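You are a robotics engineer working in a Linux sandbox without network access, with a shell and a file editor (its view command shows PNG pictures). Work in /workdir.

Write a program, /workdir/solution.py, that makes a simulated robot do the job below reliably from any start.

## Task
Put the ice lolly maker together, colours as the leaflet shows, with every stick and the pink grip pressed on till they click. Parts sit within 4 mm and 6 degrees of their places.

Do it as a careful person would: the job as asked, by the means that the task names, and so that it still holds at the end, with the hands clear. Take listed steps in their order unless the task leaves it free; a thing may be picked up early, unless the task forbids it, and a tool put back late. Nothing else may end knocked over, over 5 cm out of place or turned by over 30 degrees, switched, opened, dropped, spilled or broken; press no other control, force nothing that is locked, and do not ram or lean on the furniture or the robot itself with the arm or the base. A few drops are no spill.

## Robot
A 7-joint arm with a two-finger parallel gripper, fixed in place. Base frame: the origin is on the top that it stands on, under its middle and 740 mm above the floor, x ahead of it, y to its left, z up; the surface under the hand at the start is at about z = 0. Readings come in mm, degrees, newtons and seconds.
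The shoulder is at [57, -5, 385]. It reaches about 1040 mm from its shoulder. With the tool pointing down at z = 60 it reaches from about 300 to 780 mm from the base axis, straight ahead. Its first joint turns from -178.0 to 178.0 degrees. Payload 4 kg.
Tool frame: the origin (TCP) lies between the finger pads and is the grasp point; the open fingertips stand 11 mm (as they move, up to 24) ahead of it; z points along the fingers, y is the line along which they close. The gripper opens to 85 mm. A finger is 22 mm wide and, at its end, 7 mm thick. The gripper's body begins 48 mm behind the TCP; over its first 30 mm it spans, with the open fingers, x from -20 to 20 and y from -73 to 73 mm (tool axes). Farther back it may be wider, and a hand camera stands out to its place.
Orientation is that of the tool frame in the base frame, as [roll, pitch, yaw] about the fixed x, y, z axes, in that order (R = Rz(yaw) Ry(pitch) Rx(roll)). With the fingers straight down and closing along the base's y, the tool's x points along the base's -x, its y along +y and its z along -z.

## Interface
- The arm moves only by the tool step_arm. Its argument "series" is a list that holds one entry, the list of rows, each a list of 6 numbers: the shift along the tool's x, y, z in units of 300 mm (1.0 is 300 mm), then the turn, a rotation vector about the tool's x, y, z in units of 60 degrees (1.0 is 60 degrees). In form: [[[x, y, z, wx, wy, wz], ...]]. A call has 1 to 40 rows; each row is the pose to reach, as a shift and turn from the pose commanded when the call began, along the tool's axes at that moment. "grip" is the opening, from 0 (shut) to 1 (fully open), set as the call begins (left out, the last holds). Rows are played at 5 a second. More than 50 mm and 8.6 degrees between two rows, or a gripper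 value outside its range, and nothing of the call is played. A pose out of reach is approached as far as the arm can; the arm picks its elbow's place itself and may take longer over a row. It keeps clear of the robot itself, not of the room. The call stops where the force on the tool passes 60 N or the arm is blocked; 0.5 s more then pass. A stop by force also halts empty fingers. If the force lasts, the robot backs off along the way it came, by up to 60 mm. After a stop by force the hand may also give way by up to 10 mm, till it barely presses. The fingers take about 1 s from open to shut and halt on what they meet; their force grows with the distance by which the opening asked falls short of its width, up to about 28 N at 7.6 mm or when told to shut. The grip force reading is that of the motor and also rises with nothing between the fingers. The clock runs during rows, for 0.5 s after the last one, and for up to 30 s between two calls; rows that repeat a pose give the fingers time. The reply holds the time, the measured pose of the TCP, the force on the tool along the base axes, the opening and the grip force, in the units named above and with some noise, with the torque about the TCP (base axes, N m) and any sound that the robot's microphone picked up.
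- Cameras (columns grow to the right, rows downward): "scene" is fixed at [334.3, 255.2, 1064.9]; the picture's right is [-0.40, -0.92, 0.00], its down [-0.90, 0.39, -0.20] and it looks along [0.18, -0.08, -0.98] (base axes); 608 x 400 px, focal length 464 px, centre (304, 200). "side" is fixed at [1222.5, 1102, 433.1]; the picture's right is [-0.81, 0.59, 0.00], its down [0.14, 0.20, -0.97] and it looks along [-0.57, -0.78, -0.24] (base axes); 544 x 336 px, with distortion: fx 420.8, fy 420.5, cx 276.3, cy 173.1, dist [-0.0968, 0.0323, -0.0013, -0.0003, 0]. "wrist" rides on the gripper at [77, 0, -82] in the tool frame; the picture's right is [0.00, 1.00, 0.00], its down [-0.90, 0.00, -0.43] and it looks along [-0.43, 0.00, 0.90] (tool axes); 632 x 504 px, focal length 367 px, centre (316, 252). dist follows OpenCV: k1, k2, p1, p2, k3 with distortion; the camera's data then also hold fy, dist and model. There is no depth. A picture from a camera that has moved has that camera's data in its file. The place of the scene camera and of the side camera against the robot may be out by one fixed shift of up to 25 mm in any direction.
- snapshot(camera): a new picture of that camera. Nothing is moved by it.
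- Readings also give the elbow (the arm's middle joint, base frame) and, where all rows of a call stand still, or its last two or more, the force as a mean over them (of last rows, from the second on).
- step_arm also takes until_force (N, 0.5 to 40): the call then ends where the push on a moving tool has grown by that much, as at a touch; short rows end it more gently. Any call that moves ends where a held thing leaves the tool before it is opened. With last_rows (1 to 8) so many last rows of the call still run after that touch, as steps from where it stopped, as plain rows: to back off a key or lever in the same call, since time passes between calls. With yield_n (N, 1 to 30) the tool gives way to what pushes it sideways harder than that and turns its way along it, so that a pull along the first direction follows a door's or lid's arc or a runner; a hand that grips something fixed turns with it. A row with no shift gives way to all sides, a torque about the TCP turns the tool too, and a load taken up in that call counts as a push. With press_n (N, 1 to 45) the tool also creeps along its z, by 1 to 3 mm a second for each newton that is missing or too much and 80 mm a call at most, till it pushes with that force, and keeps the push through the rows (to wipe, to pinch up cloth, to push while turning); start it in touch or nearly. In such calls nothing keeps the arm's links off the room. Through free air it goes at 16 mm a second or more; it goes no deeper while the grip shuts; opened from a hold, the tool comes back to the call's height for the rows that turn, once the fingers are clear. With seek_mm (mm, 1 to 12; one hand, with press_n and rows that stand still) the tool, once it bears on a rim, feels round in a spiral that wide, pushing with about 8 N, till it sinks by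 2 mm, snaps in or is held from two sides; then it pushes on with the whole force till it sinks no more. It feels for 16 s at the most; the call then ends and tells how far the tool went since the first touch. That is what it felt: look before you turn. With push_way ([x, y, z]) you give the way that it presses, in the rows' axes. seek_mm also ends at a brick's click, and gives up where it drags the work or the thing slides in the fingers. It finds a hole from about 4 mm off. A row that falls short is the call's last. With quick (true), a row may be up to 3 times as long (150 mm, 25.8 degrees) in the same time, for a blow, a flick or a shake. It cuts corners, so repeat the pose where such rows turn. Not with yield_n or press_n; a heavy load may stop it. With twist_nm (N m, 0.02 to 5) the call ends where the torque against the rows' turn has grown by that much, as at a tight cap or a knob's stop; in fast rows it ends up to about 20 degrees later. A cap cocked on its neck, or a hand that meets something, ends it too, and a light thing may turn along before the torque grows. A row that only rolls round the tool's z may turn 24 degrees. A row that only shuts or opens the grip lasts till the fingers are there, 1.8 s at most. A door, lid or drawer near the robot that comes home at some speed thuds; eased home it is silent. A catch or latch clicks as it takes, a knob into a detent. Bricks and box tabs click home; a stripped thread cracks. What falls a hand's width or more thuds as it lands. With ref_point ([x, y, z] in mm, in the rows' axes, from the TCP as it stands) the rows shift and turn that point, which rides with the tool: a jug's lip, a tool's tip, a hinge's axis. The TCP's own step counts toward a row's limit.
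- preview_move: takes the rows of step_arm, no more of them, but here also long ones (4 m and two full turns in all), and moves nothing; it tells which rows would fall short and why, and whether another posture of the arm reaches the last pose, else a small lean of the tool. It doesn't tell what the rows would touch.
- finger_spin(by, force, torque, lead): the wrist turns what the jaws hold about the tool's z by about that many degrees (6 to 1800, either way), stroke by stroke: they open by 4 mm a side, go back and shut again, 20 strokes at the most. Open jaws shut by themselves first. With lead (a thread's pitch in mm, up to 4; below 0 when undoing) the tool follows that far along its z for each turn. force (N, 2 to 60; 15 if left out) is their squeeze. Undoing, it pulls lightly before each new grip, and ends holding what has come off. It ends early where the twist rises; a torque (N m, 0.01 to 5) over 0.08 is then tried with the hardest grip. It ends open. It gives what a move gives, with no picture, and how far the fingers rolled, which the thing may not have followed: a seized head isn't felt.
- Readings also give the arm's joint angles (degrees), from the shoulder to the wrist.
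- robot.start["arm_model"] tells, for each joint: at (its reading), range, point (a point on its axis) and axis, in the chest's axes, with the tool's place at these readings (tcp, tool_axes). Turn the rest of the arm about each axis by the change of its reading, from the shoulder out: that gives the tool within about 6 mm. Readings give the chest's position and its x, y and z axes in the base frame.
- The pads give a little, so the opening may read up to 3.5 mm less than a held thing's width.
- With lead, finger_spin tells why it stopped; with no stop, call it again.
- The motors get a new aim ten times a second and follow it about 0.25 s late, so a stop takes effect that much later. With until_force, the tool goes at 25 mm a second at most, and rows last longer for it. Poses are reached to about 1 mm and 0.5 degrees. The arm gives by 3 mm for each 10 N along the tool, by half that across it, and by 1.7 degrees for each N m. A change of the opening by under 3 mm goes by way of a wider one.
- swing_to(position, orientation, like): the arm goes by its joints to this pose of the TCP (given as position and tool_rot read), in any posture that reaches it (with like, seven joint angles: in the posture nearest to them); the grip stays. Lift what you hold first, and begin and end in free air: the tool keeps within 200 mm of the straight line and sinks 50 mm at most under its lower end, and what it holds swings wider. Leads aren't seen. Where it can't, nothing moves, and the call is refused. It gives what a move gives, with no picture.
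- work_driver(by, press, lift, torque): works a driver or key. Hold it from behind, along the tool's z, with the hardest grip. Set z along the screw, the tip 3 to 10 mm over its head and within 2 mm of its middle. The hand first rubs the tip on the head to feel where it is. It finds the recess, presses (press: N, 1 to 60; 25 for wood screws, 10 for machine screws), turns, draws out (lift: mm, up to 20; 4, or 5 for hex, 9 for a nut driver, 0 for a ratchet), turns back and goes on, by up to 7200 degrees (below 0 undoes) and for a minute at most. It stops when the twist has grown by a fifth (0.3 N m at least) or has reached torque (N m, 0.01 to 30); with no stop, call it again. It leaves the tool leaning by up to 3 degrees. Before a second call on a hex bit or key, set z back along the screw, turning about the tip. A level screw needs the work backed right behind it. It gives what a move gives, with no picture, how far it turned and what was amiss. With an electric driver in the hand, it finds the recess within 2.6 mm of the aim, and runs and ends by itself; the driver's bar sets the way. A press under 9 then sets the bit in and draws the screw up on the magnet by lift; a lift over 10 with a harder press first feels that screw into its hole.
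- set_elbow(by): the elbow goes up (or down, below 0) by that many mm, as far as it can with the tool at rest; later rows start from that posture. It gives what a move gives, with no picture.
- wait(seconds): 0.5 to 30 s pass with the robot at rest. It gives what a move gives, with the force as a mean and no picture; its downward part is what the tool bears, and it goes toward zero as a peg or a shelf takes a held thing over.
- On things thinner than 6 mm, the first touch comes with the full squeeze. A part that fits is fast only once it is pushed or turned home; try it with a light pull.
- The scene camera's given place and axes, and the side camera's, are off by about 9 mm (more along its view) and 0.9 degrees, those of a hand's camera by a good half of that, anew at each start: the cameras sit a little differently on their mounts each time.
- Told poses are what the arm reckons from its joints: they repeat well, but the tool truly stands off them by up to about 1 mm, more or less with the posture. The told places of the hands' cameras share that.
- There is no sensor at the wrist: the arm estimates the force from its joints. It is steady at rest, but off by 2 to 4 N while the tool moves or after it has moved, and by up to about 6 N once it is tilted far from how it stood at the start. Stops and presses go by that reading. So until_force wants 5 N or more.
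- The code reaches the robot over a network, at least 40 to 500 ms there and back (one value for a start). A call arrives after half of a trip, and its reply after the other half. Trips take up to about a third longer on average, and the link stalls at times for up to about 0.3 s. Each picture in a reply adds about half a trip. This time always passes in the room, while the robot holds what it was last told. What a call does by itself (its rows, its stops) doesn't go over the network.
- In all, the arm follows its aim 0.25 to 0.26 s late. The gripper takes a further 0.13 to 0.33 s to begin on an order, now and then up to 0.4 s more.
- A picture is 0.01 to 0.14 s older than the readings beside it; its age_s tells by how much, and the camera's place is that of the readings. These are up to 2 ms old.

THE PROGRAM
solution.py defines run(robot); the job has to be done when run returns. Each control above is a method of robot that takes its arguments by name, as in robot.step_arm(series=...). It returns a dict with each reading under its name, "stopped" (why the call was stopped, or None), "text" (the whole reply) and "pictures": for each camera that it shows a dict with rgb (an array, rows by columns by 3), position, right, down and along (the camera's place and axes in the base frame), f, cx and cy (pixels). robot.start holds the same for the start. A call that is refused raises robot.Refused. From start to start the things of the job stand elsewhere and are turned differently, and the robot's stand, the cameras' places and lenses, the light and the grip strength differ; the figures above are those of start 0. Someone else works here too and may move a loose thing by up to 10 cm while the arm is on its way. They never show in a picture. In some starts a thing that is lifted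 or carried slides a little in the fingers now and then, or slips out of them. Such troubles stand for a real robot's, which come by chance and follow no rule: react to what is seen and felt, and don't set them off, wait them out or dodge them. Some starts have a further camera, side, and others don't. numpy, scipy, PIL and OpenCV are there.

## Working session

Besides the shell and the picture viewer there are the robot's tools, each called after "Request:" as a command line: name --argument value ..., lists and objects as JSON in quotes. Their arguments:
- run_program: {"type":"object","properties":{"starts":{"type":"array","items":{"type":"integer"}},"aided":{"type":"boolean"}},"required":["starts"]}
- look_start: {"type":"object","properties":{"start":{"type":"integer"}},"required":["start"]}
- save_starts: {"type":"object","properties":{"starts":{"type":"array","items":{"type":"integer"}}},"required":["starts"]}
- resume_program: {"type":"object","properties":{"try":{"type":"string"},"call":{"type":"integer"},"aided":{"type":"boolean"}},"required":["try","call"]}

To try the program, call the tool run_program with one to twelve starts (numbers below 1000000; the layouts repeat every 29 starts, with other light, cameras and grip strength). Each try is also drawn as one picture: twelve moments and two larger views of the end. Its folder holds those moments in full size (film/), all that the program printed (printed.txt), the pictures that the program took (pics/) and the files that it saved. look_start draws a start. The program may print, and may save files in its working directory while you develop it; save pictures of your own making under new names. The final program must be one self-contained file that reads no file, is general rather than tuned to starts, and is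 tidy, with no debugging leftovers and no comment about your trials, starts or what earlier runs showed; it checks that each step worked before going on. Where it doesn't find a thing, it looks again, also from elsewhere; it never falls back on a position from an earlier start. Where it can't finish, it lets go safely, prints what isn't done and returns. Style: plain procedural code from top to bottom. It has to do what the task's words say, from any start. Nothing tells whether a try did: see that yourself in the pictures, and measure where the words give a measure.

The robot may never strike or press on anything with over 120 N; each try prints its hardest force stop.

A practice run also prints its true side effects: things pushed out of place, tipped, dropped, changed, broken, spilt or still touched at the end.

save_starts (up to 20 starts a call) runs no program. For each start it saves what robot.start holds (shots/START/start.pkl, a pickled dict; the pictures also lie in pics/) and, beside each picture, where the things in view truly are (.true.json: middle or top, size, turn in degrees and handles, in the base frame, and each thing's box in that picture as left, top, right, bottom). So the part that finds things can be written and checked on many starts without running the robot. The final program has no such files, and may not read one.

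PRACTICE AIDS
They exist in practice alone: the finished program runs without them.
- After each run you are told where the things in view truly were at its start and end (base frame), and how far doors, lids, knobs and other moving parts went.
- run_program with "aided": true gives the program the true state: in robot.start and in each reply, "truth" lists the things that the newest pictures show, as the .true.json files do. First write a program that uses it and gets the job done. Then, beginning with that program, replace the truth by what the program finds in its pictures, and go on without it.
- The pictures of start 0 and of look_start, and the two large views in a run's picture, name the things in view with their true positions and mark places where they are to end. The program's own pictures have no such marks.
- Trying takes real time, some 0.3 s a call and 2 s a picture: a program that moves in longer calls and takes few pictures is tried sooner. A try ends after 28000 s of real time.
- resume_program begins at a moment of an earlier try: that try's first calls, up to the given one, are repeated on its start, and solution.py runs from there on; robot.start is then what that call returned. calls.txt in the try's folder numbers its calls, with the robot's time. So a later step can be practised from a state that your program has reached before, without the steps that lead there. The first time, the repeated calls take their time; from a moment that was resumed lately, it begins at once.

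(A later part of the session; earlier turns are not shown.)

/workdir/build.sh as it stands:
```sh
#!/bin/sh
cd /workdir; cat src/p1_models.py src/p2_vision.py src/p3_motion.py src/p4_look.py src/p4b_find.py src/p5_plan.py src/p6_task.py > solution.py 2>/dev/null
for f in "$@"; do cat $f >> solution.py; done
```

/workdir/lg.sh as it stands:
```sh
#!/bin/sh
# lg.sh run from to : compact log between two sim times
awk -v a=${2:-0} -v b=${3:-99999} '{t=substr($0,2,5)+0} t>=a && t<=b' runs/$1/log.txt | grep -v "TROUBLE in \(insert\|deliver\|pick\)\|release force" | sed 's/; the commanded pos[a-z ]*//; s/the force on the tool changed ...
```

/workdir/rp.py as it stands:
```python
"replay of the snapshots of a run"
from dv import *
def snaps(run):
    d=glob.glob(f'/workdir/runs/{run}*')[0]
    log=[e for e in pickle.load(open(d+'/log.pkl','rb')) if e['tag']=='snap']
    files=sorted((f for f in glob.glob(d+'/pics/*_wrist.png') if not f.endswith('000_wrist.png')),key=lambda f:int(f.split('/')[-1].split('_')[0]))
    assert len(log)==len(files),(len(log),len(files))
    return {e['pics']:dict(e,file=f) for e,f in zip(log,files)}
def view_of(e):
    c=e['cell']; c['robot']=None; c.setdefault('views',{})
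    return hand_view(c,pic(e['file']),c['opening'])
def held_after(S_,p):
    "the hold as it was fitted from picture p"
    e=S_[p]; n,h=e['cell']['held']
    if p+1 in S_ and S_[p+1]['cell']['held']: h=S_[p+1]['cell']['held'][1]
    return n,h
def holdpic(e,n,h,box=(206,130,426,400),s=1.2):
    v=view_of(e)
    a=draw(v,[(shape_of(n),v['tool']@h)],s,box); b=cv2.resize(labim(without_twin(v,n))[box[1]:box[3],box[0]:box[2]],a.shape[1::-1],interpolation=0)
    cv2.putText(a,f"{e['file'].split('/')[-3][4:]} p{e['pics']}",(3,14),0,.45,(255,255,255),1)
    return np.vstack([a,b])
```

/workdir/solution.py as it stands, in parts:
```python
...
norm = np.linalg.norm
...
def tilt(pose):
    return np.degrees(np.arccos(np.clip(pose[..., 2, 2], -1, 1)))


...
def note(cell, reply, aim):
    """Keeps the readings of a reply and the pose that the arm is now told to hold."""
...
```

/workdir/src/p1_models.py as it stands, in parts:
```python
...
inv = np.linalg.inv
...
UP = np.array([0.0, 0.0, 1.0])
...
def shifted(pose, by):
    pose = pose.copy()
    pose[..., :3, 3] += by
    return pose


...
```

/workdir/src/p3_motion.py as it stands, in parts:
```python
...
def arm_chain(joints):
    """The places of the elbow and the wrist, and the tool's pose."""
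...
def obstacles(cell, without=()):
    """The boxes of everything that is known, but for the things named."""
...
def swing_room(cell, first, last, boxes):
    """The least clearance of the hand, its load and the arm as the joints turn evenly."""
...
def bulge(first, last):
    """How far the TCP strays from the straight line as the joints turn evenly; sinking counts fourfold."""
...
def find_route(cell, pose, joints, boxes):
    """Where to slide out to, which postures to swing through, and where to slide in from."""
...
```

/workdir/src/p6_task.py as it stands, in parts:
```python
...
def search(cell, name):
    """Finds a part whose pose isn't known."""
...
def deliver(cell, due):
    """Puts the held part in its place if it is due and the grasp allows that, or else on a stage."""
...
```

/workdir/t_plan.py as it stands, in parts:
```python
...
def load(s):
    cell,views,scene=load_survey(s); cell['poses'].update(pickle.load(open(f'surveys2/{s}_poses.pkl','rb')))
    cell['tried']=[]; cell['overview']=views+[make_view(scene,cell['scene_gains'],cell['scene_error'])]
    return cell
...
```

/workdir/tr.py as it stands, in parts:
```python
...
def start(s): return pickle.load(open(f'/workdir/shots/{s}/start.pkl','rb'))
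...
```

Request:
run_program --starts '[0]'

```text
start 0: the program ran to its end; ended at 77 s after 26 calls; force stops 0; side effects: none; picture: runs/015_start0/film.png
truly, at the start (base frame, mm): pale blue deck plate middle [779.0, 348.0, 33.0], turned -45.0 degrees; red lolly mould middle [502.0, -10.0, 60.0], turned -121.0 degrees; orange lolly mould middle [636.0, 325.0, 60.0], turned -45.0 degrees; yellow lolly mould middle [704.0, 166.0, 60.0], turned -45.0 degrees; green lolly mould middle [693.0, 269.0, 60.0], turned -45.0 degrees; blue lolly mould middle [750.0, 212.0, 60.0], turned -45.0 degrees; purple lolly mould middle [623.0, 132.0, 60.0], turned -77.0 degrees; red lolly stick middle [556.0, 48.0, 36.0], turned 74.0 degrees; orange lolly stick middle [460.0, -64.0, 74.0], turned -135.0 degrees; yellow lolly stick middle [361.0, 35.0, 74.0], turned -135.0 degrees; green lolly stick middle [369.0, -176.0, 36.0], turned -133.0 degrees; blue lolly stick middle [301.0, -25.0, 74.0], turned -135.0 degrees; purple lolly stick middle [410.0, -14.0, 74.0], turned -135.0 degrees; pink carrying grip middle [307.0, -205.0, 48.0], turned 179.0 degrees; walnut drying board middle [527.0, 117.0, 40.0], turned -135.0 degrees; white lolly stand middle [488.0, 155.0, 82.0], turned -135.0 degrees
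truly, at the end (base frame, mm): pale blue deck plate middle [779.0, 348.0, 33.0], turned -45.0 degrees; red lolly mould middle [502.0, -10.0, 60.0], turned -121.0 degrees; orange lolly mould middle [636.0, 325.0, 60.0], turned -45.0 degrees; yellow lolly mould middle [704.0, 166.0, 60.0], turned -45.0 degrees; green lolly mould middle [693.0, 269.0, 60.0], turned -45.0 degrees; blue lolly mould middle [750.0, 212.0, 60.0], turned -45.0 degrees; purple lolly mould middle [623.0, 132.0, 60.0], turned -77.0 degrees; red lolly stick middle [556.0, 48.0, 36.0], turned 74.0 degrees; orange lolly stick middle [460.0, -64.0, 74.0], turned -135.0 degrees; yellow lolly stick middle [361.0, 35.0, 74.0], turned -135.0 degrees; green lolly stick middle [369.0, -176.0, 36.0], turned -133.0 degrees; blue lolly stick middle [301.0, -25.0, 74.0], turned -135.0 degrees; purple lolly stick middle [410.0, -14.0, 74.0], turned -135.0 degrees; pink carrying grip middle [307.0, -205.0, 48.0], turned 179.0 degrees
 ok [0, 10, 0, 90, 0, 70, 0] z 440 b 13 dq 151 dt 8.4  
A ok [0, 10, 0, 90, 0, 40, 0] z 508 b 11 dq 30 dt 2.4  
A ok [0, 10, 0, 90, 0, 25, 0] z 567 b 3 dq 15 dt 1.6  
A ok [0, 10, 0, 90, 0, 16, 0] z 609 b 1 dq 9 dt 1.3  
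A ok [0, 10, 0, 90, 0, 8, 0] z 649 b 1 dq 8 dt 1.3  
A ok [0, 10, 0, 90, 0, 2, 0] z 680 b 0 dq 6 dt 1.1  
A ok [0, 10, 0, 90, 0, -8, 0] z 734 b 1 dq 10 dt 1.4  
A ok [0, 10, 0, 90, 0, -16, 0] z 777 b 1 dq 8 dt 1.2  
A ok [0, 10, 0, 90, 0, -25, 0] z 825 b 1 dq 10 dt 1.4  
A ok [0, 10, 0, 90, 0, -40, 0] z 900 b 3 dq 16 dt 1.6  
A ok [0, 10, 0, 90, 0, 40, 0] z 508 b 72 dq 80 dt 4.9  
A ok [0, 10, 0, 90, 0, -40, 0] z 900 b 72 dq 80 dt 4.8  
A ok [0, 10, 0, 90, 0, 16, 0] z 609 b 36 dq 56 dt 3.7  
A ok [0, 10, 0, 90, 0, -16, 0] z 777 b 12 dq 32 dt 2.4  
 ok [0, 10, 0, 110, 0, 40, 0] z 351 b 70 dq 56 dt 3.7  
B ok [20, 15, 0, 110, -46, 32, -25] z 367 b 13 dq 46 dt 3.1  
 ok [0, 10, 0, 110, 0, 40, 0] z 351 b 14 dq 45 dt 3.2  
B ok [20, 15, 0, 110, -46, 16, -25] z 392 b 10 dq 45 dt 3.1  
 ok [0, 10, 0, 110, 0, 40, 0] z 351 b 10 dq 44 dt 3.2  
B ok [20, 15, 0, 110, -46, -16, -25] z 489 b 33 dq 56 dt 3.7  
 ok [0, 10, 0, 110, 0, 40, 0] z 351 b 33 dq 55 dt 3.6 [3, 0, 4, 0, -1, 0, 1] 
 ok [-46, 10, 0, 120, -24, 35, -21] z 310 b 19 dq 49 dt 3.0  
C ok [-44, 11, 0, 120, 23, 16, -20] z 337 b 22 dq 47 dt 3.2  
 ok [-46, 28, 0, 134, -24, 35, -21] z 166 b 41 dq 46 dt 3.2  
D ok [-44, 29, 0, 133, 23, 16, -20] z 147 b 22 dq 46 dt 3.2  
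 ok [-46, 10, 0, 120, -24, 35, -21] z 310 b 12 dq 46 dt 3.2 [-2, 0, -3, 0, 1, 0, -1]
```

```bash
cd /workdir; for d in runs/014_*; do echo "$d: $(grep -c refuses $d/log.txt)"; grep -m1 -B3 "refuses" $d/log.txt | cut -c1-260; done
```

```text
runs/014_start32: 64
[  785 c344 p66]   follow green stick True [1.6, 6.9] 2 [220.0, 4.0] err [-1.4, 0.0, 0.0] dtilt -0.1
[  798 c351 p67]   hold green stick op 12.0 merit 0.71 [0.5, -0.5, 0.6, -1.3, 0.9, -0.4] [100.0, 51.0] err [-1.2, -0.1, -2.0] dtilt -1.2
[  798 c351 p67]  insert 0.8
[  808 c352 p67]  TROUBLE in travel the arm refuses to swing: it found no way there; nothing moved
runs/014_start33: 64
[  506 c206 p44]   follow orange stick True [1.6, 2.7] 4 [212.0, 24.0] err [-0.0, -0.2, 0.4] dtilt 0.2
[  521 c213 p45]   hold orange stick op 24.0 merit 0.90 [0.8, -0.7, -2.4, 0.2, 30.3, -0.1] [43.0, 0.0] err [4.7, 1.7, 2.5] dtilt -1.8
[  521 c213 p45]  set_down 0.6 tilt 0 [175.0, -60.0, 82.0]
[  534 c216 p45]  TROUBLE in travel the arm refuses to swing: it found no way there; nothing moved
runs/014_start35: 48
[  566 c279 p57]   follow orange stick True [0.3, 0.6] 3 [223.0, 4.0] err [-0.4, 0.2, 0.6] dtilt 0.3
[  578 c286 p58]   hold orange stick op 12.0 merit 0.83 [0.1, -0.6, 0.1, -0.8, -0.4, -0.3] [161.0, 5.0] err [-1.0, -0.3, -0.1] dtilt 0.0
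[  578 c286 p58]  insert 0.3
[  583 c289 p58]  TROUBLE in travel the arm refuses to swing: it found no way there; nothing moved
runs/014_start36: 0
runs/014_start40: 64
[  505 c203 p43]   follow yellow stick True [1.8, 0.5] 4 [275.0, 10.0] err [-0.7, 0.1, 0.7] dtilt -1.1
[  520 c210 p44]   hold yellow stick op 23.9 merit 0.88 [-0.9, 0.7, 1.8, 0.4, 1.9, -0.3] [196.0, 5.0] err [-0.3, -0.2, -0.3] dtilt 0.7
[  520 c210 p44]  set_down 3.2 tilt 102 [-111.0, -325.0, 17.0]
[  529 c212 p44]  TROUBLE in travel the arm refuses to swing: it found no way there; nothing moved
runs/014_start42: 52
[  390 c168 p35]   follow red stick True [0.0, 0.0] 3 [238.0, 15.0] err [-0.5, 0.7, 0.2] dtilt 0.3
[  403 c175 p36]   hold red stick op 12.0 merit 0.62 [-0.1, 0.9, 0.6, 0.8, -0.3, -0.3] [13.0, 0.0] err [1.0, -0.2, -0.3] dtilt -0.1
[  403 c175 p36]  set_down 3.3 tilt 102 [-412.0, 274.0, 17.0]
[  419 c178 p36]  TROUBLE in travel the arm refuses to swing: it found no way there; nothing moved
runs/014_start45: 52
[  422 c194 p41]   follow red stick True [0.5, 0.3] 3 [247.0, 0.0] err [-0.8, -1.4, 0.3] dtilt 0.1
[  434 c201 p42]   hold red stick op 24.0 merit 0.94 [-0.2, -0.5, 0.2, 0.2, 0.6, -0.1] [174.0, 3.0] err [-0.8, -1.0, 0.4] dtilt 0.6
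[  434 c201 p42]  insert 0.2
[  445 c205 p42]  TROUBLE in travel the arm refuses to swing: it found no way there; nothing moved
runs/014_start47: 64
[  339 c161 p35]   follow red stick True [0.3, 0.1] 4 [228.0, 13.0] err [0.7, 0.2, -0.0] dtilt 0.3
[  351 c168 p36]   hold red stick op 24.1 merit 0.87 [0.9, -0.3, -0.8, 0.2, 2.1, 0.0] [94.0, 7.0] err [0.1, -0.1, -1.3] dtilt -1.6
[  351 c168 p36]  set_down 3.6 tilt 0 [175.0, -60.0, 82.0]
[  353 c169 p36]  TROUBLE in travel the arm refuses to swing: it found no way there; nothing moved
runs/014_start50: 60
[  369 c180 p38]   follow red stick True [0.7, 0.6] 3 [238.0, 13.0] err [0.7, -0.0, 0.1] dtilt 0.3
[  381 c187 p39]   hold red stick op 11.9 merit 0.87 [-0.3, 0.1, -0.1, -0.0, -2.7, 0.0] [39.0, 0.0] err [0.9, -0.2, 0.2] dtilt -2.3
[  381 c187 p39]  set_down 3.6 tilt 102 [-61.0, -325.0, 17.0]
[  388 c189 p39]  TROUBLE in travel the arm refuses to swing: it found no way there; nothing moved
runs/014_start51: 68
[  442 c212 p43]   follow yellow stick True [0.0, 0.0] 4 [261.0, 9.0] err [-1.3, 1.1, -0.1] dtilt 0.2
[  454 c219 p44]   hold yellow stick op 24.1 merit 0.96 [-0.8, 0.7, -0.6, 0.3, 0.4, -0.3] [190.0, 3.0] err [0.1, 1.0, -0.3] dtilt 0.6
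[  454 c219 p44]  insert 0.9
[  459 c221 p44]  TROUBLE in travel the arm refuses to swing: it found no way there; nothing moved
runs/014_start54: 64
[  427 c167 p35]   follow red stick True [0.0, 0.0] 3 [277.0, 4.0] err [0.7, -0.4, 1.4] dtilt 0.9
[  442 c174 p36]   hold red stick op 11.8 merit 0.89 [-1.5, -0.3, 1.0, 0.4, 0.4, -0.1] [167.0, 4.0] err [0.8, -0.8, 0.1] dtilt 0.5
[  442 c174 p36]  set_down 3.2 tilt 102 [-161.0, -300.0, 17.0]
[  451 c177 p36]  TROUBLE in travel the arm refuses to swing: it found no way there; nothing moved
runs/014_start55: 64
[  395 c186 p40]   follow red stick True [0.8, 0.3] 3 [238.0, 9.0] err [1.3, -0.1, 0.1] dtilt 0.4
[  407 c193 p41]   hold red stick op 24.0 merit 0.94 [-0.1, 0.5, 0.4, 0.0, 0.1, -0.1] [162.0, 1.0] err [1.4, 0.3, -0.0] dtilt 0.5
[  407 c193 p41]  insert 0.2
[  418 c197 p41]  TROUBLE in travel the arm refuses to swing: it found no way there; nothing moved
```

```bash
cd /workdir; for s in 47 50 45 55; do echo == $s; tail -n 9 runs/014_start$s/calls.txt | cut -c1-220; done; ./lg.sh 014_start47 335 365 | head -30
```

```text
== 47
182 384.6 s wait
183 387.0 s wait
184 389.4 s wait
185 394.8 s step_arm
186 395.6 s step_arm
187 397.0 s step_arm
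188 398.8 s step_arm
189 398.9 s snapshot
190 400.7 s step_arm
== 50
201 410.3 s wait
202 412.1 s wait
203 414.0 s wait
204 419.1 s step_arm
205 419.9 s step_arm
206 421.1 s step_arm
207 423.0 s step_arm
208 423.1 s snapshot
209 425.1 s step_arm
== 45
227 490.6 s snapshot
228 491.8 s step_arm
229 495.0 s step_arm
230 497.2 s step_arm
231 498.1 s step_arm
232 499.6 s step_arm
233 501.7 s step_arm
234 501.8 s snapshot
235 503.7 s step_arm
== 55
212 447.0 s wait
213 451.3 s wait
214 455.4 s wait
215 471.3 s step_arm
216 472.1 s step_arm
217 473.2 s step_arm
218 474.2 s step_arm
219 474.3 s snapshot
220 475.4 s step_arm
[ 339 c161 p35] follow red stick True [0.3,0.1] 4 [228,13] err [0.7,0.2,-0] dtilt 0.3
[ 351 c168 p36] hold red stick op 24.1 merit 0.87 [0.9,-0.3,-0.8,0.2,2.1,0] [94,7] err [0.1,-0.1,-1.3] dtilt -1.6
[ 351 c168 p36] set_down 3.6 tilt 0 [175,-60,82]
[ 353 c169 p36] TROUBLE in travel the arm refuses to swing: it found no way there; nothing moved
[ 353 c169 p36] TROUBLE in bring_above the arm refuses to swing: it found no way there; nothing moved
[ 353 c169 p36] TROUBLE in set_down the arm refuses to swing: it found no way there; nothing moved
[ 355 c170 p36] set_down 3.6 tilt 0 [175,-60,82]
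[ 355 c170 p36] TROUBLE in travel the arm refuses to swing: it found no way there; nothing moved
[ 355 c170 p36] TROUBLE in bring_above the arm refuses to swing: it found no way there; nothing moved
[ 355 c170 p36] TROUBLE in set_down the arm refuses to swing: it found no way there; nothing moved
[ 358 c171 p36] set_down 3.6 tilt 0 [175,-60,82]
[ 358 c171 p36] TROUBLE in travel the arm refuses to swing: it found no way there; nothing moved
[ 358 c171 p36] TROUBLE in bring_above the arm refuses to swing: it found no way there; nothing moved
[ 358 c171 p36] TROUBLE in set_down the arm refuses to swing: it found no way there; nothing moved
[ 360 c172 p36] set_down 3.6 tilt 0 [175,-60,82]
[ 360 c172 p36] TROUBLE in travel the arm refuses to swing: it found no way there; nothing moved
[ 360 c172 p36] TROUBLE in bring_above the arm refuses to swing: it found no way there; nothing moved
[ 360 c172 p36] TROUBLE in set_down the arm refuses to swing: it found no way there; nothing moved
[ 362 c173 p36] set_down 3.6 tilt 0 [175,-60,82]
[ 362 c173 p36] TROUBLE in travel the arm refuses to swing: it found no way there; nothing moved
[ 362 c173 p36] TROUBLE in bring_above the arm refuses to swing: it found no way there; nothing moved
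[ 362 c173 p36] TROUBLE in set_down the arm refuses to swing: it found no way there; nothing moved
[ 365 c174 p36] set_down 3.6 tilt 0 [175,-60,82]
[ 365 c174 p36] TROUBLE in travel the arm refuses to swing: it found no way there; nothing moved
[ 365 c174 p36] TROUBLE in bring_above the arm refuses to swing: it found no way there; nothing moved
[ 365 c174 p36] TROUBLE in set_down the arm refuses to swing: it found no way there; nothing moved
```

```bash
cd /workdir; export OMP_NUM_THREADS=1 OPENBLAS_NUM_THREADS=1; ./build.sh; sed -n 160,172p runs/014_start47/calls.txt; cat > a_tmp.py <<'EOF'
from rp import *
np.set_printoptions(suppress=True, linewidth=200)
def pieces(a,b,splits=5):
    if not splits or bulge(a,b)<80 and abs(b-a)[:6].max()<100: return [b]
    m=(a+b)/2; return pieces(a,m,splits-1)+pieces(m,b,splits-1)
import re
for s in (47,50,45,55,35,51,32):
    log=pickle.load(open(f'runs/014_start{s}/log.pkl','rb'))
    txt=open(f'runs/014_start{s}/log.txt').read().splitlines()
    i=[k for k,l in enumerate(txt) if 'refuses' in l][0]
    cn=int(re.search(r' c(\d+)',txt[i-1]).group(1))
    e=[e for e in log if e['calls']==cn][-1]; c=e['cell']; c['robot']=None
    c['overview']=[view_of(x) for x in list(snaps(f'014_start{s}').values())[:6]]
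    n=c['held'][0]
    import solution as S
    class Stop(Exception): pass
    def grab(cell,plan): raise Stop(plan)
    S.insert=S.set_down=grab; c['hold_known']=True
    try: S.deliver(c,n)
    except Stop as x: plan=x.args[0]
    pose=shifted(plan['goal']@inv(c['held'][1]),66*UP)
    st,vias,end=find_route(c,pose,plan['joints'],obstacles(c))
    print(s,cn,txt[i][:18],'from',c['joints'].round(),'exit',st[2],end[2],len(vias))
    q=st[1]
    for g in vias+[end[1]]:
        for p in pieces(q,g):
            T=arm_chain(p)[2]
            print('    ',p.round(1).tolist(),T[:3,3].round(),T[:3,2].round(2),round(bulge(q,p)),round(float(swing_room(c,q,p,obstacles(c))))); q=p
EOF
timeout 550 python a_tmp.py
```

```text
160 339.0 s step_arm
161 339.1 s snapshot
162 340.3 s step_arm
163 342.9 s step_arm
164 344.9 s step_arm
165 346.8 s step_arm
166 347.8 s step_arm
167 351.4 s step_arm
168 351.5 s snapshot
169 353.4 s step_arm
170 355.1 s wait
171 357.5 s wait
172 359.9 s wait
47 168 [  353 c169 p36]   from [ -28.   40.    2.  114.  -14.   22. -138.] exit 40 190 0
     [14.2, 53.6, 10.2, 97.2, -73.9, -39.0, -55.7] [ 743. -118.  209.] [ 0.63 -0.6  -0.5 ] 34 40
     [57.7, 72.6, 20.3, 81.2, -140.0, -105.1, 32.4] [438.  88. 276.] [ 0.   -0.99  0.1 ] 21 40
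50 187 [  388 c189 p39]   from [-32.  37.   1. 136. 154. -29.  -7.] exit 81 40 0
     [16.7, 35.8, 0.0, 110.9, 96.7, 1.7, -68.2] [627. 161. 205.] [ 0.54  0.13 -0.83] 56 38
     [66.2, 49.4, 0.0, 88.9, 30.5, 48.5, -118.0] [375. 425. 138.] [ 0.33 -0.19 -0.92] 74 37
45 201 [  445 c205 p42]   from [-76.  70.  -1.  89. 115. -68. -22.] exit 121 40 2
     [-37.4, 34.9, 0.0, 82.0, 116.1, -71.0, -27.2] [ 659. -127.  428.] [ 0.6   0.61 -0.52] 37 30
     [0.0, 15.0, 0.0, 70.0, 115.0, -68.4, -22.5] [606. 262. 708.] [ 0.4   0.84 -0.36] 49 40
     [0.0, 15.0, 0.0, 70.0, 79.3, -27.7, -27.2] [753. 142. 869.] [0.87 0.46 0.16] 35 40
     [0.0, 15.0, 0.0, 70.0, 43.6, 13.0, -31.9] [787. -47. 795.] [ 0.98 -0.15 -0.08] 38 40
     [0.0, 15.0, 0.0, 70.0, 7.8, 53.7, -36.6] [686. -33. 589.] [ 0.66 -0.11 -0.74] 36 38
     [0.0, 15.0, 0.0, 70.0, -27.9, 94.4, -41.3] [482. 145. 545.] [ 0.    0.47 -0.88] 57 40
     [-0.1, 63.1, 0.0, 44.6, -27.6, 101.5, -43.4] [594. 141. 242.] [-0.45  0.45 -0.77] 31 40
55 193 [  418 c197 p41]   from [-77.  69.  -2.  94. 115. -66. -18.] exit 80 40 2
     [-41.8, 40.0, 0.0, 80.9, 118.2, -69.6, -20.0] [ 650. -183.  373.] [ 0.6   0.57 -0.56] 47 24
     [0.0, 15.0, 0.0, 70.0, 114.7, -66.1, -18.1] [617. 258. 712.] [ 0.44  0.83 -0.35] 65 40
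     [0.0, 15.0, 0.0, 70.0, 78.6, -24.5, -25.6] [760. 127. 869.] [0.9  0.41 0.16] 36 40
     [0.0, 15.0, 0.0, 70.0, 42.5, 17.2, -33.0] [782. -61. 778.] [ 0.97 -0.2  -0.13] 39 40
     [0.0, 15.0, 0.0, 70.0, 6.4, 58.8, -40.5] [665. -28. 571.] [ 0.59 -0.09 -0.8 ] 37 35
     [0.0, 15.0, 0.0, 70.0, -11.7, 79.6, -44.3] [564.  63. 527.] [ 0.26  0.2  -0.94] 9 40
     [0.0, 15.0, 0.0, 70.0, -29.7, 100.4, -48.0] [449. 152. 551.] [-0.11  0.49 -0.87] 9 40
     [3.2, 71.9, 0.0, 25.3, -30.3, 109.1, -51.4] [630. 181. 239.] [-0.45  0.45 -0.77] 47 40
35 286 [  583 c289 p58]   from [ 94.  67.   6. 108. -93. -57.   7.] exit 41 190 0
     [65.6, 52.5, 0.0, 109.7, -89.5, -37.7, -7.8] [441. 384. 110.] [ 0.66 -0.03 -0.75] 6 40
     [41.6, 43.8, 0.0, 110.0, -85.9, -13.1, -26.6] [530. 326. 139.] [ 0.48  0.13 -0.87] 7 23
     [-6.5, 26.4, 0.0, 110.6, -78.7, 36.2, -64.1] [623. 118. 325.] [ 0.53  0.52 -0.67] 29 27
51 219 [  459 c221 p44]   from [ 64.  56.  -5. 115. 136. -49. -12.] exit 190 81 0
     [73.2, 42.6, 0.0, 106.3, 85.3, -15.2, -26.0] [157. 605. 173.] [-0.1   0.57 -0.82] 58 40
     [61.6, 47.6, 0.0, 91.4, 46.0, 25.6, -28.7] [443. 508. 159.] [ 0.45  0.17 -0.88] 48 37
     [50.0, 52.6, 0.0, 76.6, 6.7, 66.4, -31.5] [404. 359. 145.] [-0.09 -0.27 -0.96] 40 24
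     [38.3, 57.7, 0.0, 61.7, -32.5, 107.2, -34.2] [296. 391. 284.] [-0.83 -0.   -0.56] 29 28
32 351 [  808 c352 p67]   from [  88.   77.   -3.   62. -130.  -90.   36.] exit 0 81 0
     [73.7, 52.2, 20.4, 96.5, -126.3, -25.7, -6.1] [500. 423. 150.] [ 0.64 -0.04 -0.76] 31 40
     [59.4, 27.4, 44.2, 131.1, -122.3, 38.5, -48.4] [498. 299. 286.] [ 0.53  0.53 -0.67] 29 27
```

```bash
cd /workdir; ./build.sh; cat >> solution.py <<'EOF'


def run(robot):
    np.set_printoptions(suppress=True, linewidth=200)
    cell = dict(clicked=False, popped=False, robot=robot, t=robot.start['t']); note(cell, robot.start, None)
    print(cell['joints'], cell['opening'])
    def sw(q, tag='', like=True):
        q = np.array(q, float); pose = arm_chain(q)[2]; q0 = cell['joints']; t0 = cell.get('t', 0)
        o = Rotation.from_matrix(pose[:3, :3]).as_euler("xyz", degrees=True)
        try:
            r = robot.swing_to(position=pose[:3, 3].tolist(), orientation=o.tolist(), **(dict(like=q.tolist()) if like else {}))
        except robot.Refused as e:
            print(tag, 'REF', q.astype(int).tolist(), 'z', round(pose[2, 3]), 'b', round(bulge(q0, q)), str(e)[:60]); return
        note(cell, r, pose); cell['t'] = r['t']
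        d = (cell['joints'] - q).round().astype(int)
        print(tag, 'ok', q.astype(int).tolist(), 'z', round(pose[2, 3]), 'b', round(bulge(q0, q)), 'dq', round(abs(q-q0).max()), 'dt', round(r['t'] - t0, 1), d.tolist() if abs(d).max() > 2 else '', r['stopped'] or '', r['opening'])
    q = cell['joints'].round()
    sw([0, 15, 0, 70, 43.6, 13, -32], 'R')
    for j6 in (-16, -8, -2, 3, 8, 16, 30, -30, 30):
        sw(np.r_[q[:5], j6, q[6]], 'A')
    for j6 in (-30, -16, -8, -2, 3, 8, 16, 30, -30, 30):
        sw([0, 15, 0, 90, 0, j6, 0], 'B')
EOF
```

```text
(no output)
```

Request:
resume_program --try "014_start45" --call 205

```text
start 45: the program ran to its end; ended at 479 s after 20 calls; force stops 0; side effects: il stick red is still touched; picture: runs/016_start45/film.png
truly, at the start (base frame, mm): pale blue deck plate middle [779.0, 348.0, 33.0], turned -45.0 degrees; red lolly mould middle [590.0, 279.0, 60.0], turned -45.0 degrees; orange lolly mould middle [593.0, 360.0, 60.0], turned -134.0 degrees; yellow lolly mould middle [704.0, 166.0, 60.0], turned -45.0 degrees; green lolly mould middle [693.0, 269.0, 60.0], turned -45.0 degrees; blue lolly mould middle [750.0, 212.0, 60.0], turned -45.0 degrees; purple lolly mould middle [652.0, 119.0, 60.0], turned -126.0 degrees; red lolly stick middle [548.0, 4.0, 36.0], turned -137.0 degrees; orange lolly stick middle [291.0, -137.0, 36.0], turned -143.0 degrees; yellow lolly stick middle [599.0, 70.0, 36.0], turned -20.0 degrees; green lolly stick middle [225.0, -44.0, 36.0], turned 21.0 degrees; blue lolly stick middle [271.0, 67.0, 28.0], turned -45.0 degrees; purple lolly stick middle [321.0, 90.0, 34.0], turned 134.0 degrees; pink carrying grip middle [300.0, -202.0, 48.0], turned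 52.0 degrees; white lolly stand middle [488.0, 155.0, 82.0], turned -135.0 degrees; walnut drying board middle [527.0, 117.0, 40.0], turned -135.0 degrees
truly, at the end (base frame, mm): pale blue deck plate middle [487.0, 155.0, 105.0], turned -135.0 degrees; red lolly mould middle [565.0, 170.0, 68.0], turned 45.0 degrees; orange lolly mould middle [517.0, 123.0, 68.0], turned -135.0 degrees; yellow lolly mould middle [470.0, 77.0, 68.0], turned -135.0 degrees; green lolly mould middle [504.0, 231.0, 68.0], turned 45.0 degrees; blue lolly mould middle [457.0, 184.0, 68.0], turned -135.0 degrees; purple lolly mould middle [411.0, 138.0, 68.0], turned -135.0 degrees; red lolly stick middle [732.0, 2.0, 471.0], turned -90.0 degrees; orange lolly stick middle [291.0, -137.0, 36.0], turned -143.0 degrees; yellow lolly stick middle [599.0, 70.0, 36.0], turned -20.0 degrees; green lolly stick middle [225.0, -44.0, 36.0], turned 21.0 degrees; blue lolly stick middle [271.0, 67.0, 28.0], turned -45.0 degrees; purple lolly stick middle [321.0, 90.0, 34.0], turned 134.0 degrees; pink carrying grip middle [300.0, -202.0, 48.0], turned 52.0 degrees; lolly leaflet middle [780.0, -43.0, 133.0], turned -143.0 degrees
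[  0.7  15.    0.9  69.8  79.6 -27.6 -27.9] 24.0
R REF [0, 15, 0, 70, 43, 13, -32] z 795 b 38 it found no way there; nothing moved
A ok [1, 15, 1, 70, 80, -16, -28] z 859 b 1 dq 12 dt 1.6   24.0
A ok [1, 15, 1, 70, 80, -8, -28] z 853 b 1 dq 8 dt 1.3 [2, 0, 3, 0, 1, 0, -1]  24.0
A ok [1, 15, 1, 70, 80, -2, -28] z 848 b 0 dq 6 dt 1.1 [2, 0, 2, 0, -4, -1, 4]  24.0
A ok [1, 15, 1, 70, 80, 3, -28] z 843 b 1 dq 6 dt 1.1 [1, 0, 2, 0, -3, 0, 3]  24.0
A ok [1, 15, 1, 70, 80, 8, -28] z 838 b 0 dq 6 dt 1.1   24.0
A ok [1, 15, 1, 70, 80, 16, -28] z 830 b 1 dq 9 dt 1.2   24.0
A ok [1, 15, 1, 70, 80, 30, -28] z 816 b 2 dq 15 dt 1.6   24.0
A ok [1, 15, 1, 70, 80, -30, -28] z 868 b 41 dq 60 dt 3.8 [-2, 0, -3, 0, 1, 1, 0]  24.0
A ok [1, 15, 1, 70, 80, 30, -28] z 816 b 41 dq 59 dt 3.8   24.0
B REF [0, 15, 0, 90, 0, -30, 0] z 790 b 216 it found no way there; nothing moved
B REF [0, 15, 0, 90, 0, -16, 0] z 716 b 46 it found no way there; nothing moved
B REF [0, 15, 0, 90, 0, -8, 0] z 672 b 20 it found no way there; nothing moved
B REF [0, 15, 0, 90, 0, -2, 0] z 640 b 18 it found no way there; nothing moved
B REF [0, 15, 0, 90, 0, 3, 0] z 614 b 19 it found no way there; nothing moved
B ok [0, 15, 0, 90, 0, 8, 0] z 589 b 21 dq 80 dt 6.9 [-3, 0, -4, 0, 5, 1, -4]  24.0
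B ok [0, 15, 0, 90, 0, 16, 0] z 551 b 1 dq 7 dt 1.2   24.0
B ok [0, 15, 0, 90, 0, 30, 0] z 491 b 2 dq 14 dt 1.5   24.0
B ok [0, 15, 0, 90, 0, -30, 0] z 790 b 42 dq 60 dt 3.9   24.0
B ok [0, 15, 0, 90, 0, 30, 0] z 491 b 41 dq 60 dt 3.8   24.0
```

```bash
cd /workdir; ./build.sh; export OMP_NUM_THREADS=1 OPENBLAS_NUM_THREADS=1; cat > a_tmp.py <<'EOF'
from solution import *
np.set_printoptions(suppress=True, linewidth=200, precision=1)
A=[1,15,1,70,80,30,-28]
cases=[('REF',[0.7,15,0.9,69.8,79.6,-27.6,-27.9],[0,15,0,70,43.6,13,-32]),
('ok',[0,15,0,70,115,-68.4,-22.5],[0,15,0,70,79.3,-27.7,-27.2]),
('ok',[-37.4, 34.9, 0.0, 82.0, 116.1, -71.0, -27.2],[0,15,0,70,115,-68.4,-22.5]),
('ok',A,[1,15,1,70,80,-30,-28]),
('ok',[0,15,0,90,0,30,0],[0,15,0,90,0,-30,0]),
('ok',[-32,37,1,136,154,-29,-7],[16.7,35.8,0,110.9,96.7,1.7,-68.2]),
('REF',[16.7,35.8,0,110.9,96.7,1.7,-68.2],[66.2,49.4,0,88.9,30.5,48.5,-118]),
('REF',[-28,36,2,114,-14,22,-138],[14.2,53.6,10.2,97.2,-73.9,-39,-55.7]),
('REF',[41.6,43.8,0,110,-85.9,-13.1,-26.6],[-6.5,26.4,0,110.6,-78.7,36.2,-64.1]),
('ok',[65.6,52.5,0,109.7,-89.5,-37.7,-7.8],[41.6,43.8,0,110,-85.9,-13.1,-26.6]),
('REF',[73.2,42.6,0,106.3,85.3,-15.2,-26],[61.6,47.6,0,91.4,46,25.6,-28.7]),
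('REF',[73.7,52.2,20.4,96.5,-126.3,-25.7,-6.1],[59.4,27.4,44.2,131.1,-122.3,38.5,-48.4]),
('ok',[88,77,-3,62,-130,-90,36],[73.7,52.2,20.4,96.5,-126.3,-25.7,-6.1]),
]+[('REF',A,[0,15,0,90,0,j,0]) for j in (-30,-16,-8,-2,3)]+[('det',A,[0,15,0,90,0,8,0])]
ang=lambda a,b: np.degrees(np.arccos(np.clip((a*b).sum(-1),-1,1)))
for t,a,b in cases:
    T=arm_chain(np.linspace(np.array(a,float),b,21))[2]
    g=T[:,2,:3]; z=T[:,:3,2]
    R=Rotation.from_matrix(T[:,:3,:3]); rv=(R[0].inv()*R[-1]).as_rotvec(); S=R[0]*Rotation.from_rotvec(np.outer(np.linspace(0,1,21),rv))
    gs=S.as_matrix()[:,2,:]
    tl=tilt(T)
    print(t.ljust(3),'g end',ang(g[0],g[-1]).round(),'max from start',ang(g[0],g).max().round(),'from end',ang(g[-1],g).max().round(),'min of both',np.minimum(ang(g[0],g),ang(g[-1],g)).max().round(),'dev slerp',np.degrees((S.inv()*R).magnitude()).max().round(),'g dev',ang(g,gs).max().round(),'tilt',tl[[0,-1]],tl.min().round(),tl.max().round(),'rot',np.degrees(norm(rv)).round(),'dist',norm((T[0]-T[-1])[:3,3]).round())
EOF
python a_tmp.py
```

```text
REF g end 46.0 max from start 46.0 from end 46.0 min of both 23.0 dev slerp 3.0 g dev 3.0 tilt [80.7 94.4] 79.0 94.0 rot 57.0 dist 206.0
ok  g end 40.0 max from start 40.0 from end 40.0 min of both 21.0 dev slerp 3.0 g dev 3.0 tilt [111.1  80.6] 81.0 111.0 rot 56.0 dist 249.0
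ok  g end 37.0 max from start 37.0 from end 37.0 min of both 18.0 dev slerp 3.0 g dev 3.0 tilt [121.2 111.1] 111.0 121.0 rot 52.0 dist 481.0
ok  g end 11.0 max from start 11.0 from end 11.0 min of both 6.0 dev slerp 0.0 g dev 0.0 tilt [90.5 80.8] 81.0 91.0 rot 60.0 dist 310.0
ok  g end 60.0 max from start 60.0 from end 60.0 min of both 30.0 dev slerp 0.0 g dev 0.0 tilt [135.  75.] 75.0 135.0 rot 60.0 dist 309.0
ok  g end 18.0 max from start 19.0 from end 21.0 min of both 17.0 dev slerp 12.0 g dev 12.0 tilt [157.4 146.5] 146.0 167.0 rot 75.0 dist 435.0
REF g end 18.0 max from start 18.0 from end 18.0 min of both 12.0 dev slerp 6.0 g dev 6.0 tilt [146.5 157.5] 145.0 158.0 rot 73.0 dist 371.0
REF g end 61.0 max from start 61.0 from end 61.0 min of both 34.0 dev slerp 14.0 g dev 11.0 tilt [170.5 119.8] 120.0 171.0 rot 75.0 dist 297.0
REF g end 55.0 max from start 55.0 from end 55.0 min of both 27.0 dev slerp 3.0 g dev 2.0 tilt [150.1 132. ] 132.0 150.0 rot 72.0 dist 294.0
ok  g end 32.0 max from start 32.0 from end 32.0 min of both 16.0 dev slerp 1.0 g dev 1.0 tilt [138.7 150.1] 139.0 150.0 rot 42.0 dist 111.0
REF g end 10.0 max from start 10.0 from end 10.0 min of both 5.0 dev slerp 4.0 g dev 4.0 tilt [144.6 151.3] 145.0 151.0 rot 67.0 dist 302.0
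REF g end 69.0 max from start 69.0 from end 69.0 min of both 34.0 dev slerp 3.0 g dev 3.0 tilt [139.8 132. ] 132.0 144.0 rot 79.0 dist 185.0
ok  g end 60.0 max from start 60.0 from end 60.0 min of both 30.0 dev slerp 4.0 g dev 3.0 tilt [117.4 139.8] 117.0 140.0 rot 64.0 dist 216.0
REF g end 53.0 max from start 53.0 from end 53.0 min of both 28.0 dev slerp 16.0 g dev 10.0 tilt [90.5 75. ] 75.0 98.0 rot 63.0 dist 154.0
REF g end 51.0 max from start 51.0 from end 51.0 min of both 26.0 dev slerp 13.0 g dev 8.0 tilt [90.5 89. ] 89.0 101.0 rot 59.0 dist 183.0
REF g end 51.0 max from start 51.0 from end 51.0 min of both 27.0 dev slerp 11.0 g dev 7.0 tilt [90.5 97. ] 91.0 103.0 rot 57.0 dist 210.0
REF g end 52.0 max from start 52.0 from end 52.0 min of both 27.0 dev slerp 9.0 g dev 6.0 tilt [ 90.5 103. ] 91.0 106.0 rot 57.0 dist 232.0
REF g end 53.0 max from start 53.0 from end 53.0 min of both 27.0 dev slerp 8.0 g dev 5.0 tilt [ 90.5 108. ] 91.0 109.0 rot 57.0 dist 252.0
det g end 54.0 max from start 54.0 from end 54.0 min of both 27.0 dev slerp 7.0 g dev 5.0 tilt [ 90.5 113. ] 91.0 113.0 rot 57.0 dist 272.0
```

```bash
cd /workdir; cat > probe_sw.py <<'EOF'


def run(robot):
    import pickle
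    cell = dict(clicked=False, popped=False, robot=robot, t=robot.start['t']); note(cell, robot.start, None)
    rng = np.random.default_rng(1); out = []
    def sw(q):
        q = np.array(q, float); pose = arm_chain(q)[2]; q0 = cell['joints']; t0 = cell.get('t', 0)
        o = Rotation.from_matrix(pose[:3, :3]).as_euler("xyz", degrees=True)
        try:
            r = robot.swing_to(position=pose[:3, 3].tolist(), orientation=o.tolist(), like=q.tolist())
        except robot.Refused as e:
            out.append((q0, q, None, None, cell['opening'])); return
        note(cell, r, pose); cell['t'] = r['t']
        out.append((q0, q, cell['joints'], r['t'] - t0, cell['opening']))
    lo, hi = np.array([-40, 0, -10, 60, -100, -70, -100]), np.array([40, 20, 10, 100, 100, 70, 100])
    while len(out) < 150:
        q = np.clip(cell['joints'] + rng.uniform(-1, 1, 7) * [30, 10, 5, 20, 70, 60, 70] * (rng.random(7) < 0.7), lo, hi)
        if bulge(cell['joints'], q) < 80 and arm_chain(q)[2][2, 3] > 450:
            sw(q)
    pickle.dump(out, open('sw.pkl', 'wb'))
EOF
./build.sh probe_sw.py
```

```text
(no output)
```

Request:
resume_program --try "014_start45" --call 205

```text
start 45: the program ran to its end; ended at 823 s after 150 calls; force stops 0; side effects: il stick red is still touched; picture: runs/017_start45/film.png
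truly, at the start (base frame, mm): pale blue deck plate middle [779.0, 348.0, 33.0], turned -45.0 degrees; red lolly mould middle [590.0, 279.0, 60.0], turned -45.0 degrees; orange lolly mould middle [593.0, 360.0, 60.0], turned -134.0 degrees; yellow lolly mould middle [704.0, 166.0, 60.0], turned -45.0 degrees; green lolly mould middle [693.0, 269.0, 60.0], turned -45.0 degrees; blue lolly mould middle [750.0, 212.0, 60.0], turned -45.0 degrees; purple lolly mould middle [652.0, 119.0, 60.0], turned -126.0 degrees; red lolly stick middle [548.0, 4.0, 36.0], turned -137.0 degrees; orange lolly stick middle [291.0, -137.0, 36.0], turned -143.0 degrees; yellow lolly stick middle [599.0, 70.0, 36.0], turned -20.0 degrees; green lolly stick middle [225.0, -44.0, 36.0], turned 21.0 degrees; blue lolly stick middle [271.0, 67.0, 28.0], turned -45.0 degrees; purple lolly stick middle [321.0, 90.0, 34.0], turned 134.0 degrees; pink carrying grip middle [300.0, -202.0, 48.0], turned 52.0 degrees; white lolly stand middle [488.0, 155.0, 82.0], turned -135.0 degrees; walnut drying board middle [527.0, 117.0, 40.0], turned -135.0 degrees
truly, at the end (base frame, mm): pale blue deck plate middle [487.0, 155.0, 105.0], turned -135.0 degrees; red lolly mould middle [565.0, 170.0, 68.0], turned 45.0 degrees; orange lolly mould middle [517.0, 123.0, 68.0], turned -135.0 degrees; yellow lolly mould middle [470.0, 77.0, 68.0], turned -135.0 degrees; green lolly mould middle [504.0, 231.0, 68.0], turned 45.0 degrees; blue lolly mould middle [457.0, 184.0, 68.0], turned -135.0 degrees; purple lolly mould middle [411.0, 138.0, 68.0], turned -135.0 degrees; red lolly stick middle [672.0, -225.0, 773.0], turned -57.0 degrees; orange lolly stick middle [291.0, -137.0, 36.0], turned -143.0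 degrees; yellow lolly stick middle [599.0, 70.0, 36.0], turned -20.0 degrees; green lolly stick middle [225.0, -44.0, 36.0], turned 21.0 degrees; blue lolly stick middle [271.0, 67.0, 28.0], turned -45.0 degrees; purple lolly stick middle [321.0, 90.0, 34.0], turned 134.0 degrees; pink carrying grip middle [300.0, -202.0, 48.0], turned 52.0 degrees
```

```bash
cd /workdir; ./build.sh; export OMP_NUM_THREADS=1 OPENBLAS_NUM_THREADS=1; cat > a_tmp.py <<'EOF'
from solution import *
import pickle,sys
np.set_printoptions(suppress=True, linewidth=200, precision=0)
out=pickle.load(open(sys.argv[1],'rb'))
n=0
for a,b,r,dt,op in out:
    dq=abs(a-b).max(); off=abs(r-b).max() if r is not None else 0
    extra=dt-0.9-dq/20 if dt else 0
    if r is None or off>6 or extra>0.6:
        print('REF' if r is None else f'off {off:.0f} extra {extra:.1f}',a.round(),b.round(),(r-b).round() if r is not None else '')
    else: n+=1
print(n,len(out))
EOF
python a_tmp.py runs/017_start45/sw.pkl
```

```text
REF [ 10.   6.   5.  60.  36. -25.   6.] [ 3. 11.  7. 60. 87. -9. 50.] 
off 22 extra -0.5 [-23.  20.   2.  60.   6.  51.  74.] [-40.  20.  -2.  60.   6.  22. 100.] [ 7. -3.  2.  3. -0. 22. -7.]
off 22 extra -0.7 [-40.  20.  -2.  73.  13.  59.  36.] [-40.  20.  -2.  73.  13.  20.  36.] [-0. -1. -0.  2. -0. 22.  0.]
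REF [ -15.   11.   -8.   87.  -83.   40. -100.] [  14.    1.   -9.   87.  -63.  -15. -100.] 
off 10 extra 0.7 [  38.    3.  -12.   98.  -44.   46. -100.] [  13.    3.  -10.  100.  -64.   46. -100.] [ 9. -0. 10.  0. -1.  1.  1.]
off 14 extra -0.0 [  23.    2.    3.   84.   21.   68. -100.] [ -3.   0.  -1.  98.  21.  23. -96.] [14. -0. 14.  0. -0.  0.  1.]
off 13 extra -0.3 [ 11.  -0.  13.  98.  21.  23. -96.] [ 37.   0.  10.  97.  21.  23. -96.] [-12.   0. -13.  -0.   0.   0.  -1.]
REF [ 24.   0.  -3.  97.  22.  24. -96.] [ 40.   0.   2.  93.  21. -15. -51.] 
off 3 extra 0.7 [  16.    3.   -6.   91.   -5.   70. -100.] [  31.    7.   -9.  100.   37.   50. -100.] [-3. -0. -3.  0.  1.  0. -0.]
off 2 extra 1.3 [  28.    7.  -12.  100.   38.   50. -100.] [ 28.   7. -10. 100.  83.  50. -43.] [ 2. -0.  2.  0. -0.  0. -0.]
REF [ 27.   2.  -8. 100.  82.  38. -42.] [ 27.   2. -10. 100.  68.   4. -42.] 
off 7 extra 0.1 [ 27.   2.  -8. 100.  82.  38. -42.] [ 40.   2.  -8.  99.  95.  38. -42.] [-6.  0. -7. -0.  1.  0. -0.]
off 6 extra 0.3 [ 30.   0. -12.  90.  42.  70.  14.] [ 15.   0. -10.  70.  33.  16.  14.] [ 6. -0.  6. -0.  1.  0. -1.]
REF [23.  0. -6. 81.  3. -4. 18.] [ 23.   0. -10.  81.  69.  34.  64.] 
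off 6 extra -0.2 [23.  0. -6. 81.  3. -4. 18.] [ 23.   7.  -7.  81. -66.  -4.  18.] [ 5. -0.  6.  0.  1.  1. -2.]
REF [  8.   7.   1.  96. -64.  -7.  14.] [  8.   7.   1. 100. -51.   2.  82.] 
off 1 extra 0.9 [  8.   7.   1.  96. -64.  -7.  14.] [ 27.   7.   1. 100. -71.  -7.  14.] [-0.  0. -0.  0. -1. -0.  1.]
off 5 extra 0.6 [ 27.   7.   0. 100. -72.  -7.  15.] [ 40.   7.  -2. 100. -68.  -7. -25.] [-4.  0. -5. -0.  0. -1. -0.]
off 6 extra -0.1 [ 36.   0. -10.  60. -21.  16.  35.] [ 40.   5.  -6.  60. -21.  70.  35.] [-5.  0. -6. -0.  1. -0. -0.]
off 12 extra -0.1 [  7.  10.  -4.  60. -82.  59. -18.] [-17.   1.  -6.  60. -82.  59. -76.] [11. -0. 12.  0. -0.  0.  0.]
REF [ -0.   6.   1.  60. -88.  31.  52.] [   2.    6.   -3.   66. -100.   -2.   52.] 
REF [ -0.   6.   1.  60. -88.  31.  52.] [  -0.    5.   -1.   71. -100.    2.  -16.] 
off 8 extra 0.7 [ -6.   0.   6.  80. -85.  48.  92.] [ 11.   0.   6.  65. -85.  48.  92.] [-8.  0. -8. -0.  0.  0. -1.]
off 11 extra -0.1 [  3.   0.  -3.  65. -84.  48.  92.] [-20.   1.  -2.  80. -82.  62. 100.] [10.  0. 11.  0. -1.  1.  0.]
REF [-10.   2.   9.  80. -83.  62. 100.] [ -10.    1.    4.   81. -100.    3.  100.] 
off 0 extra 0.7 [  -9.    4.    7.   98. -100.   62.   91.] [ -18.    7.    4.   98. -100.   70.  100.] [ 0.  0.  0. -0.  0.  0. -0.]
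off 2 extra 2.0 [-22.   0.  10.  82. -78.  60.   3.] [-26.   0.   9.  95. -24.  10. -31.] [-0.  0.  0.  0. -2. -0.  2.]
off 0 extra 0.7 [-22.   8.  11. 100.  99.  56.  -5.] [-40.  14.  10.  92.  82.  70.   9.] [-0. -0. -0.  0.  0.  0. -0.]
off 6 extra 0.1 [-19.  10.   6.  66. -15.  49.   9.] [ -5.   4.   9.  60. -15.  12.   9.] [-5.  0. -6. -0.  5.  0. -4.]
off 7 extra 0.6 [ 1.  6.  7. 76.  5. 66. -1.] [ 29.   3.   7.  81. -54.  70. -65.] [-6.  0. -7. -0.  1. -0. -0.]
off 8 extra -0.1 [  25.    0.   -3.   60.  -54.   70. -100.] [  40.    0.   -3.   60.  -61.   31. -100.] [-8.  0. -8.  0. -0. -0.  0.]
off 1 extra 0.7 [  32.    0.  -11.   60.  -61.   30. -100.] [  7.   5.  -7.  60. -34.  43. -56.] [ 0. -0.  1.  0. -0.  0.  0.]
REF [  7.   5.  -6.  60. -34.  43. -56.] [ 18.  11. -10.  76.  11. -12. -56.] 
REF [  4.   5.  -7.  60. -31.  21. -21.] [  4.  14.  -3.  60. -85. -32. -21.] 
off 6 extra 0.9 [  4.   5.  -7.  60. -31.  21. -21.] [ 26.   0.  -9.  60.   7.  43. -16.] [-6.  0. -6. -0.  0. -0. -0.]
off 10 extra -0.0 [ 20.   0. -15.  60.   7.  43. -16.] [ 20.   0. -10.  60.   7.   1. -63.] [ -3.   0.  -3.  -0. -10.  -0.  10.]
REF [ 18.   0. -13.  60.  -3.   0. -53.] [  11.    0.   -9.   68.   -3.  -56. -100.] 
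off 7 extra -0.0 [ 16.   0. -11.  60.  -3.  57. -53.] [ -4.   2. -10.  74. -15.  57.   9.] [ 7. -0.  7.  0. -1.  0.  0.]
off 9 extra 0.1 [  3.   0.  -3.  74. -42.  60. -25.] [-17.   0.  -1.  79. -37.  60. -53.] [ 9. -0.  9.  0. -0. -0.  0.]
off 9 extra 0.1 [-10.   0.   7.  70.  16.  27. -46.] [-29.   0.   7.  70.  16.  27. -46.] [ 9. -0.  9. -0.  0.  0. -0.]
REF [-13.   4.  13.  71.  75.  27. -47.] [-17.   0.   9.  61.  75. -21. -66.] 
REF [-13.   4.  13.  71.  75.  27. -47.] [   6.   13.   10.   60.   24.  -16. -100.] 
108 150
```

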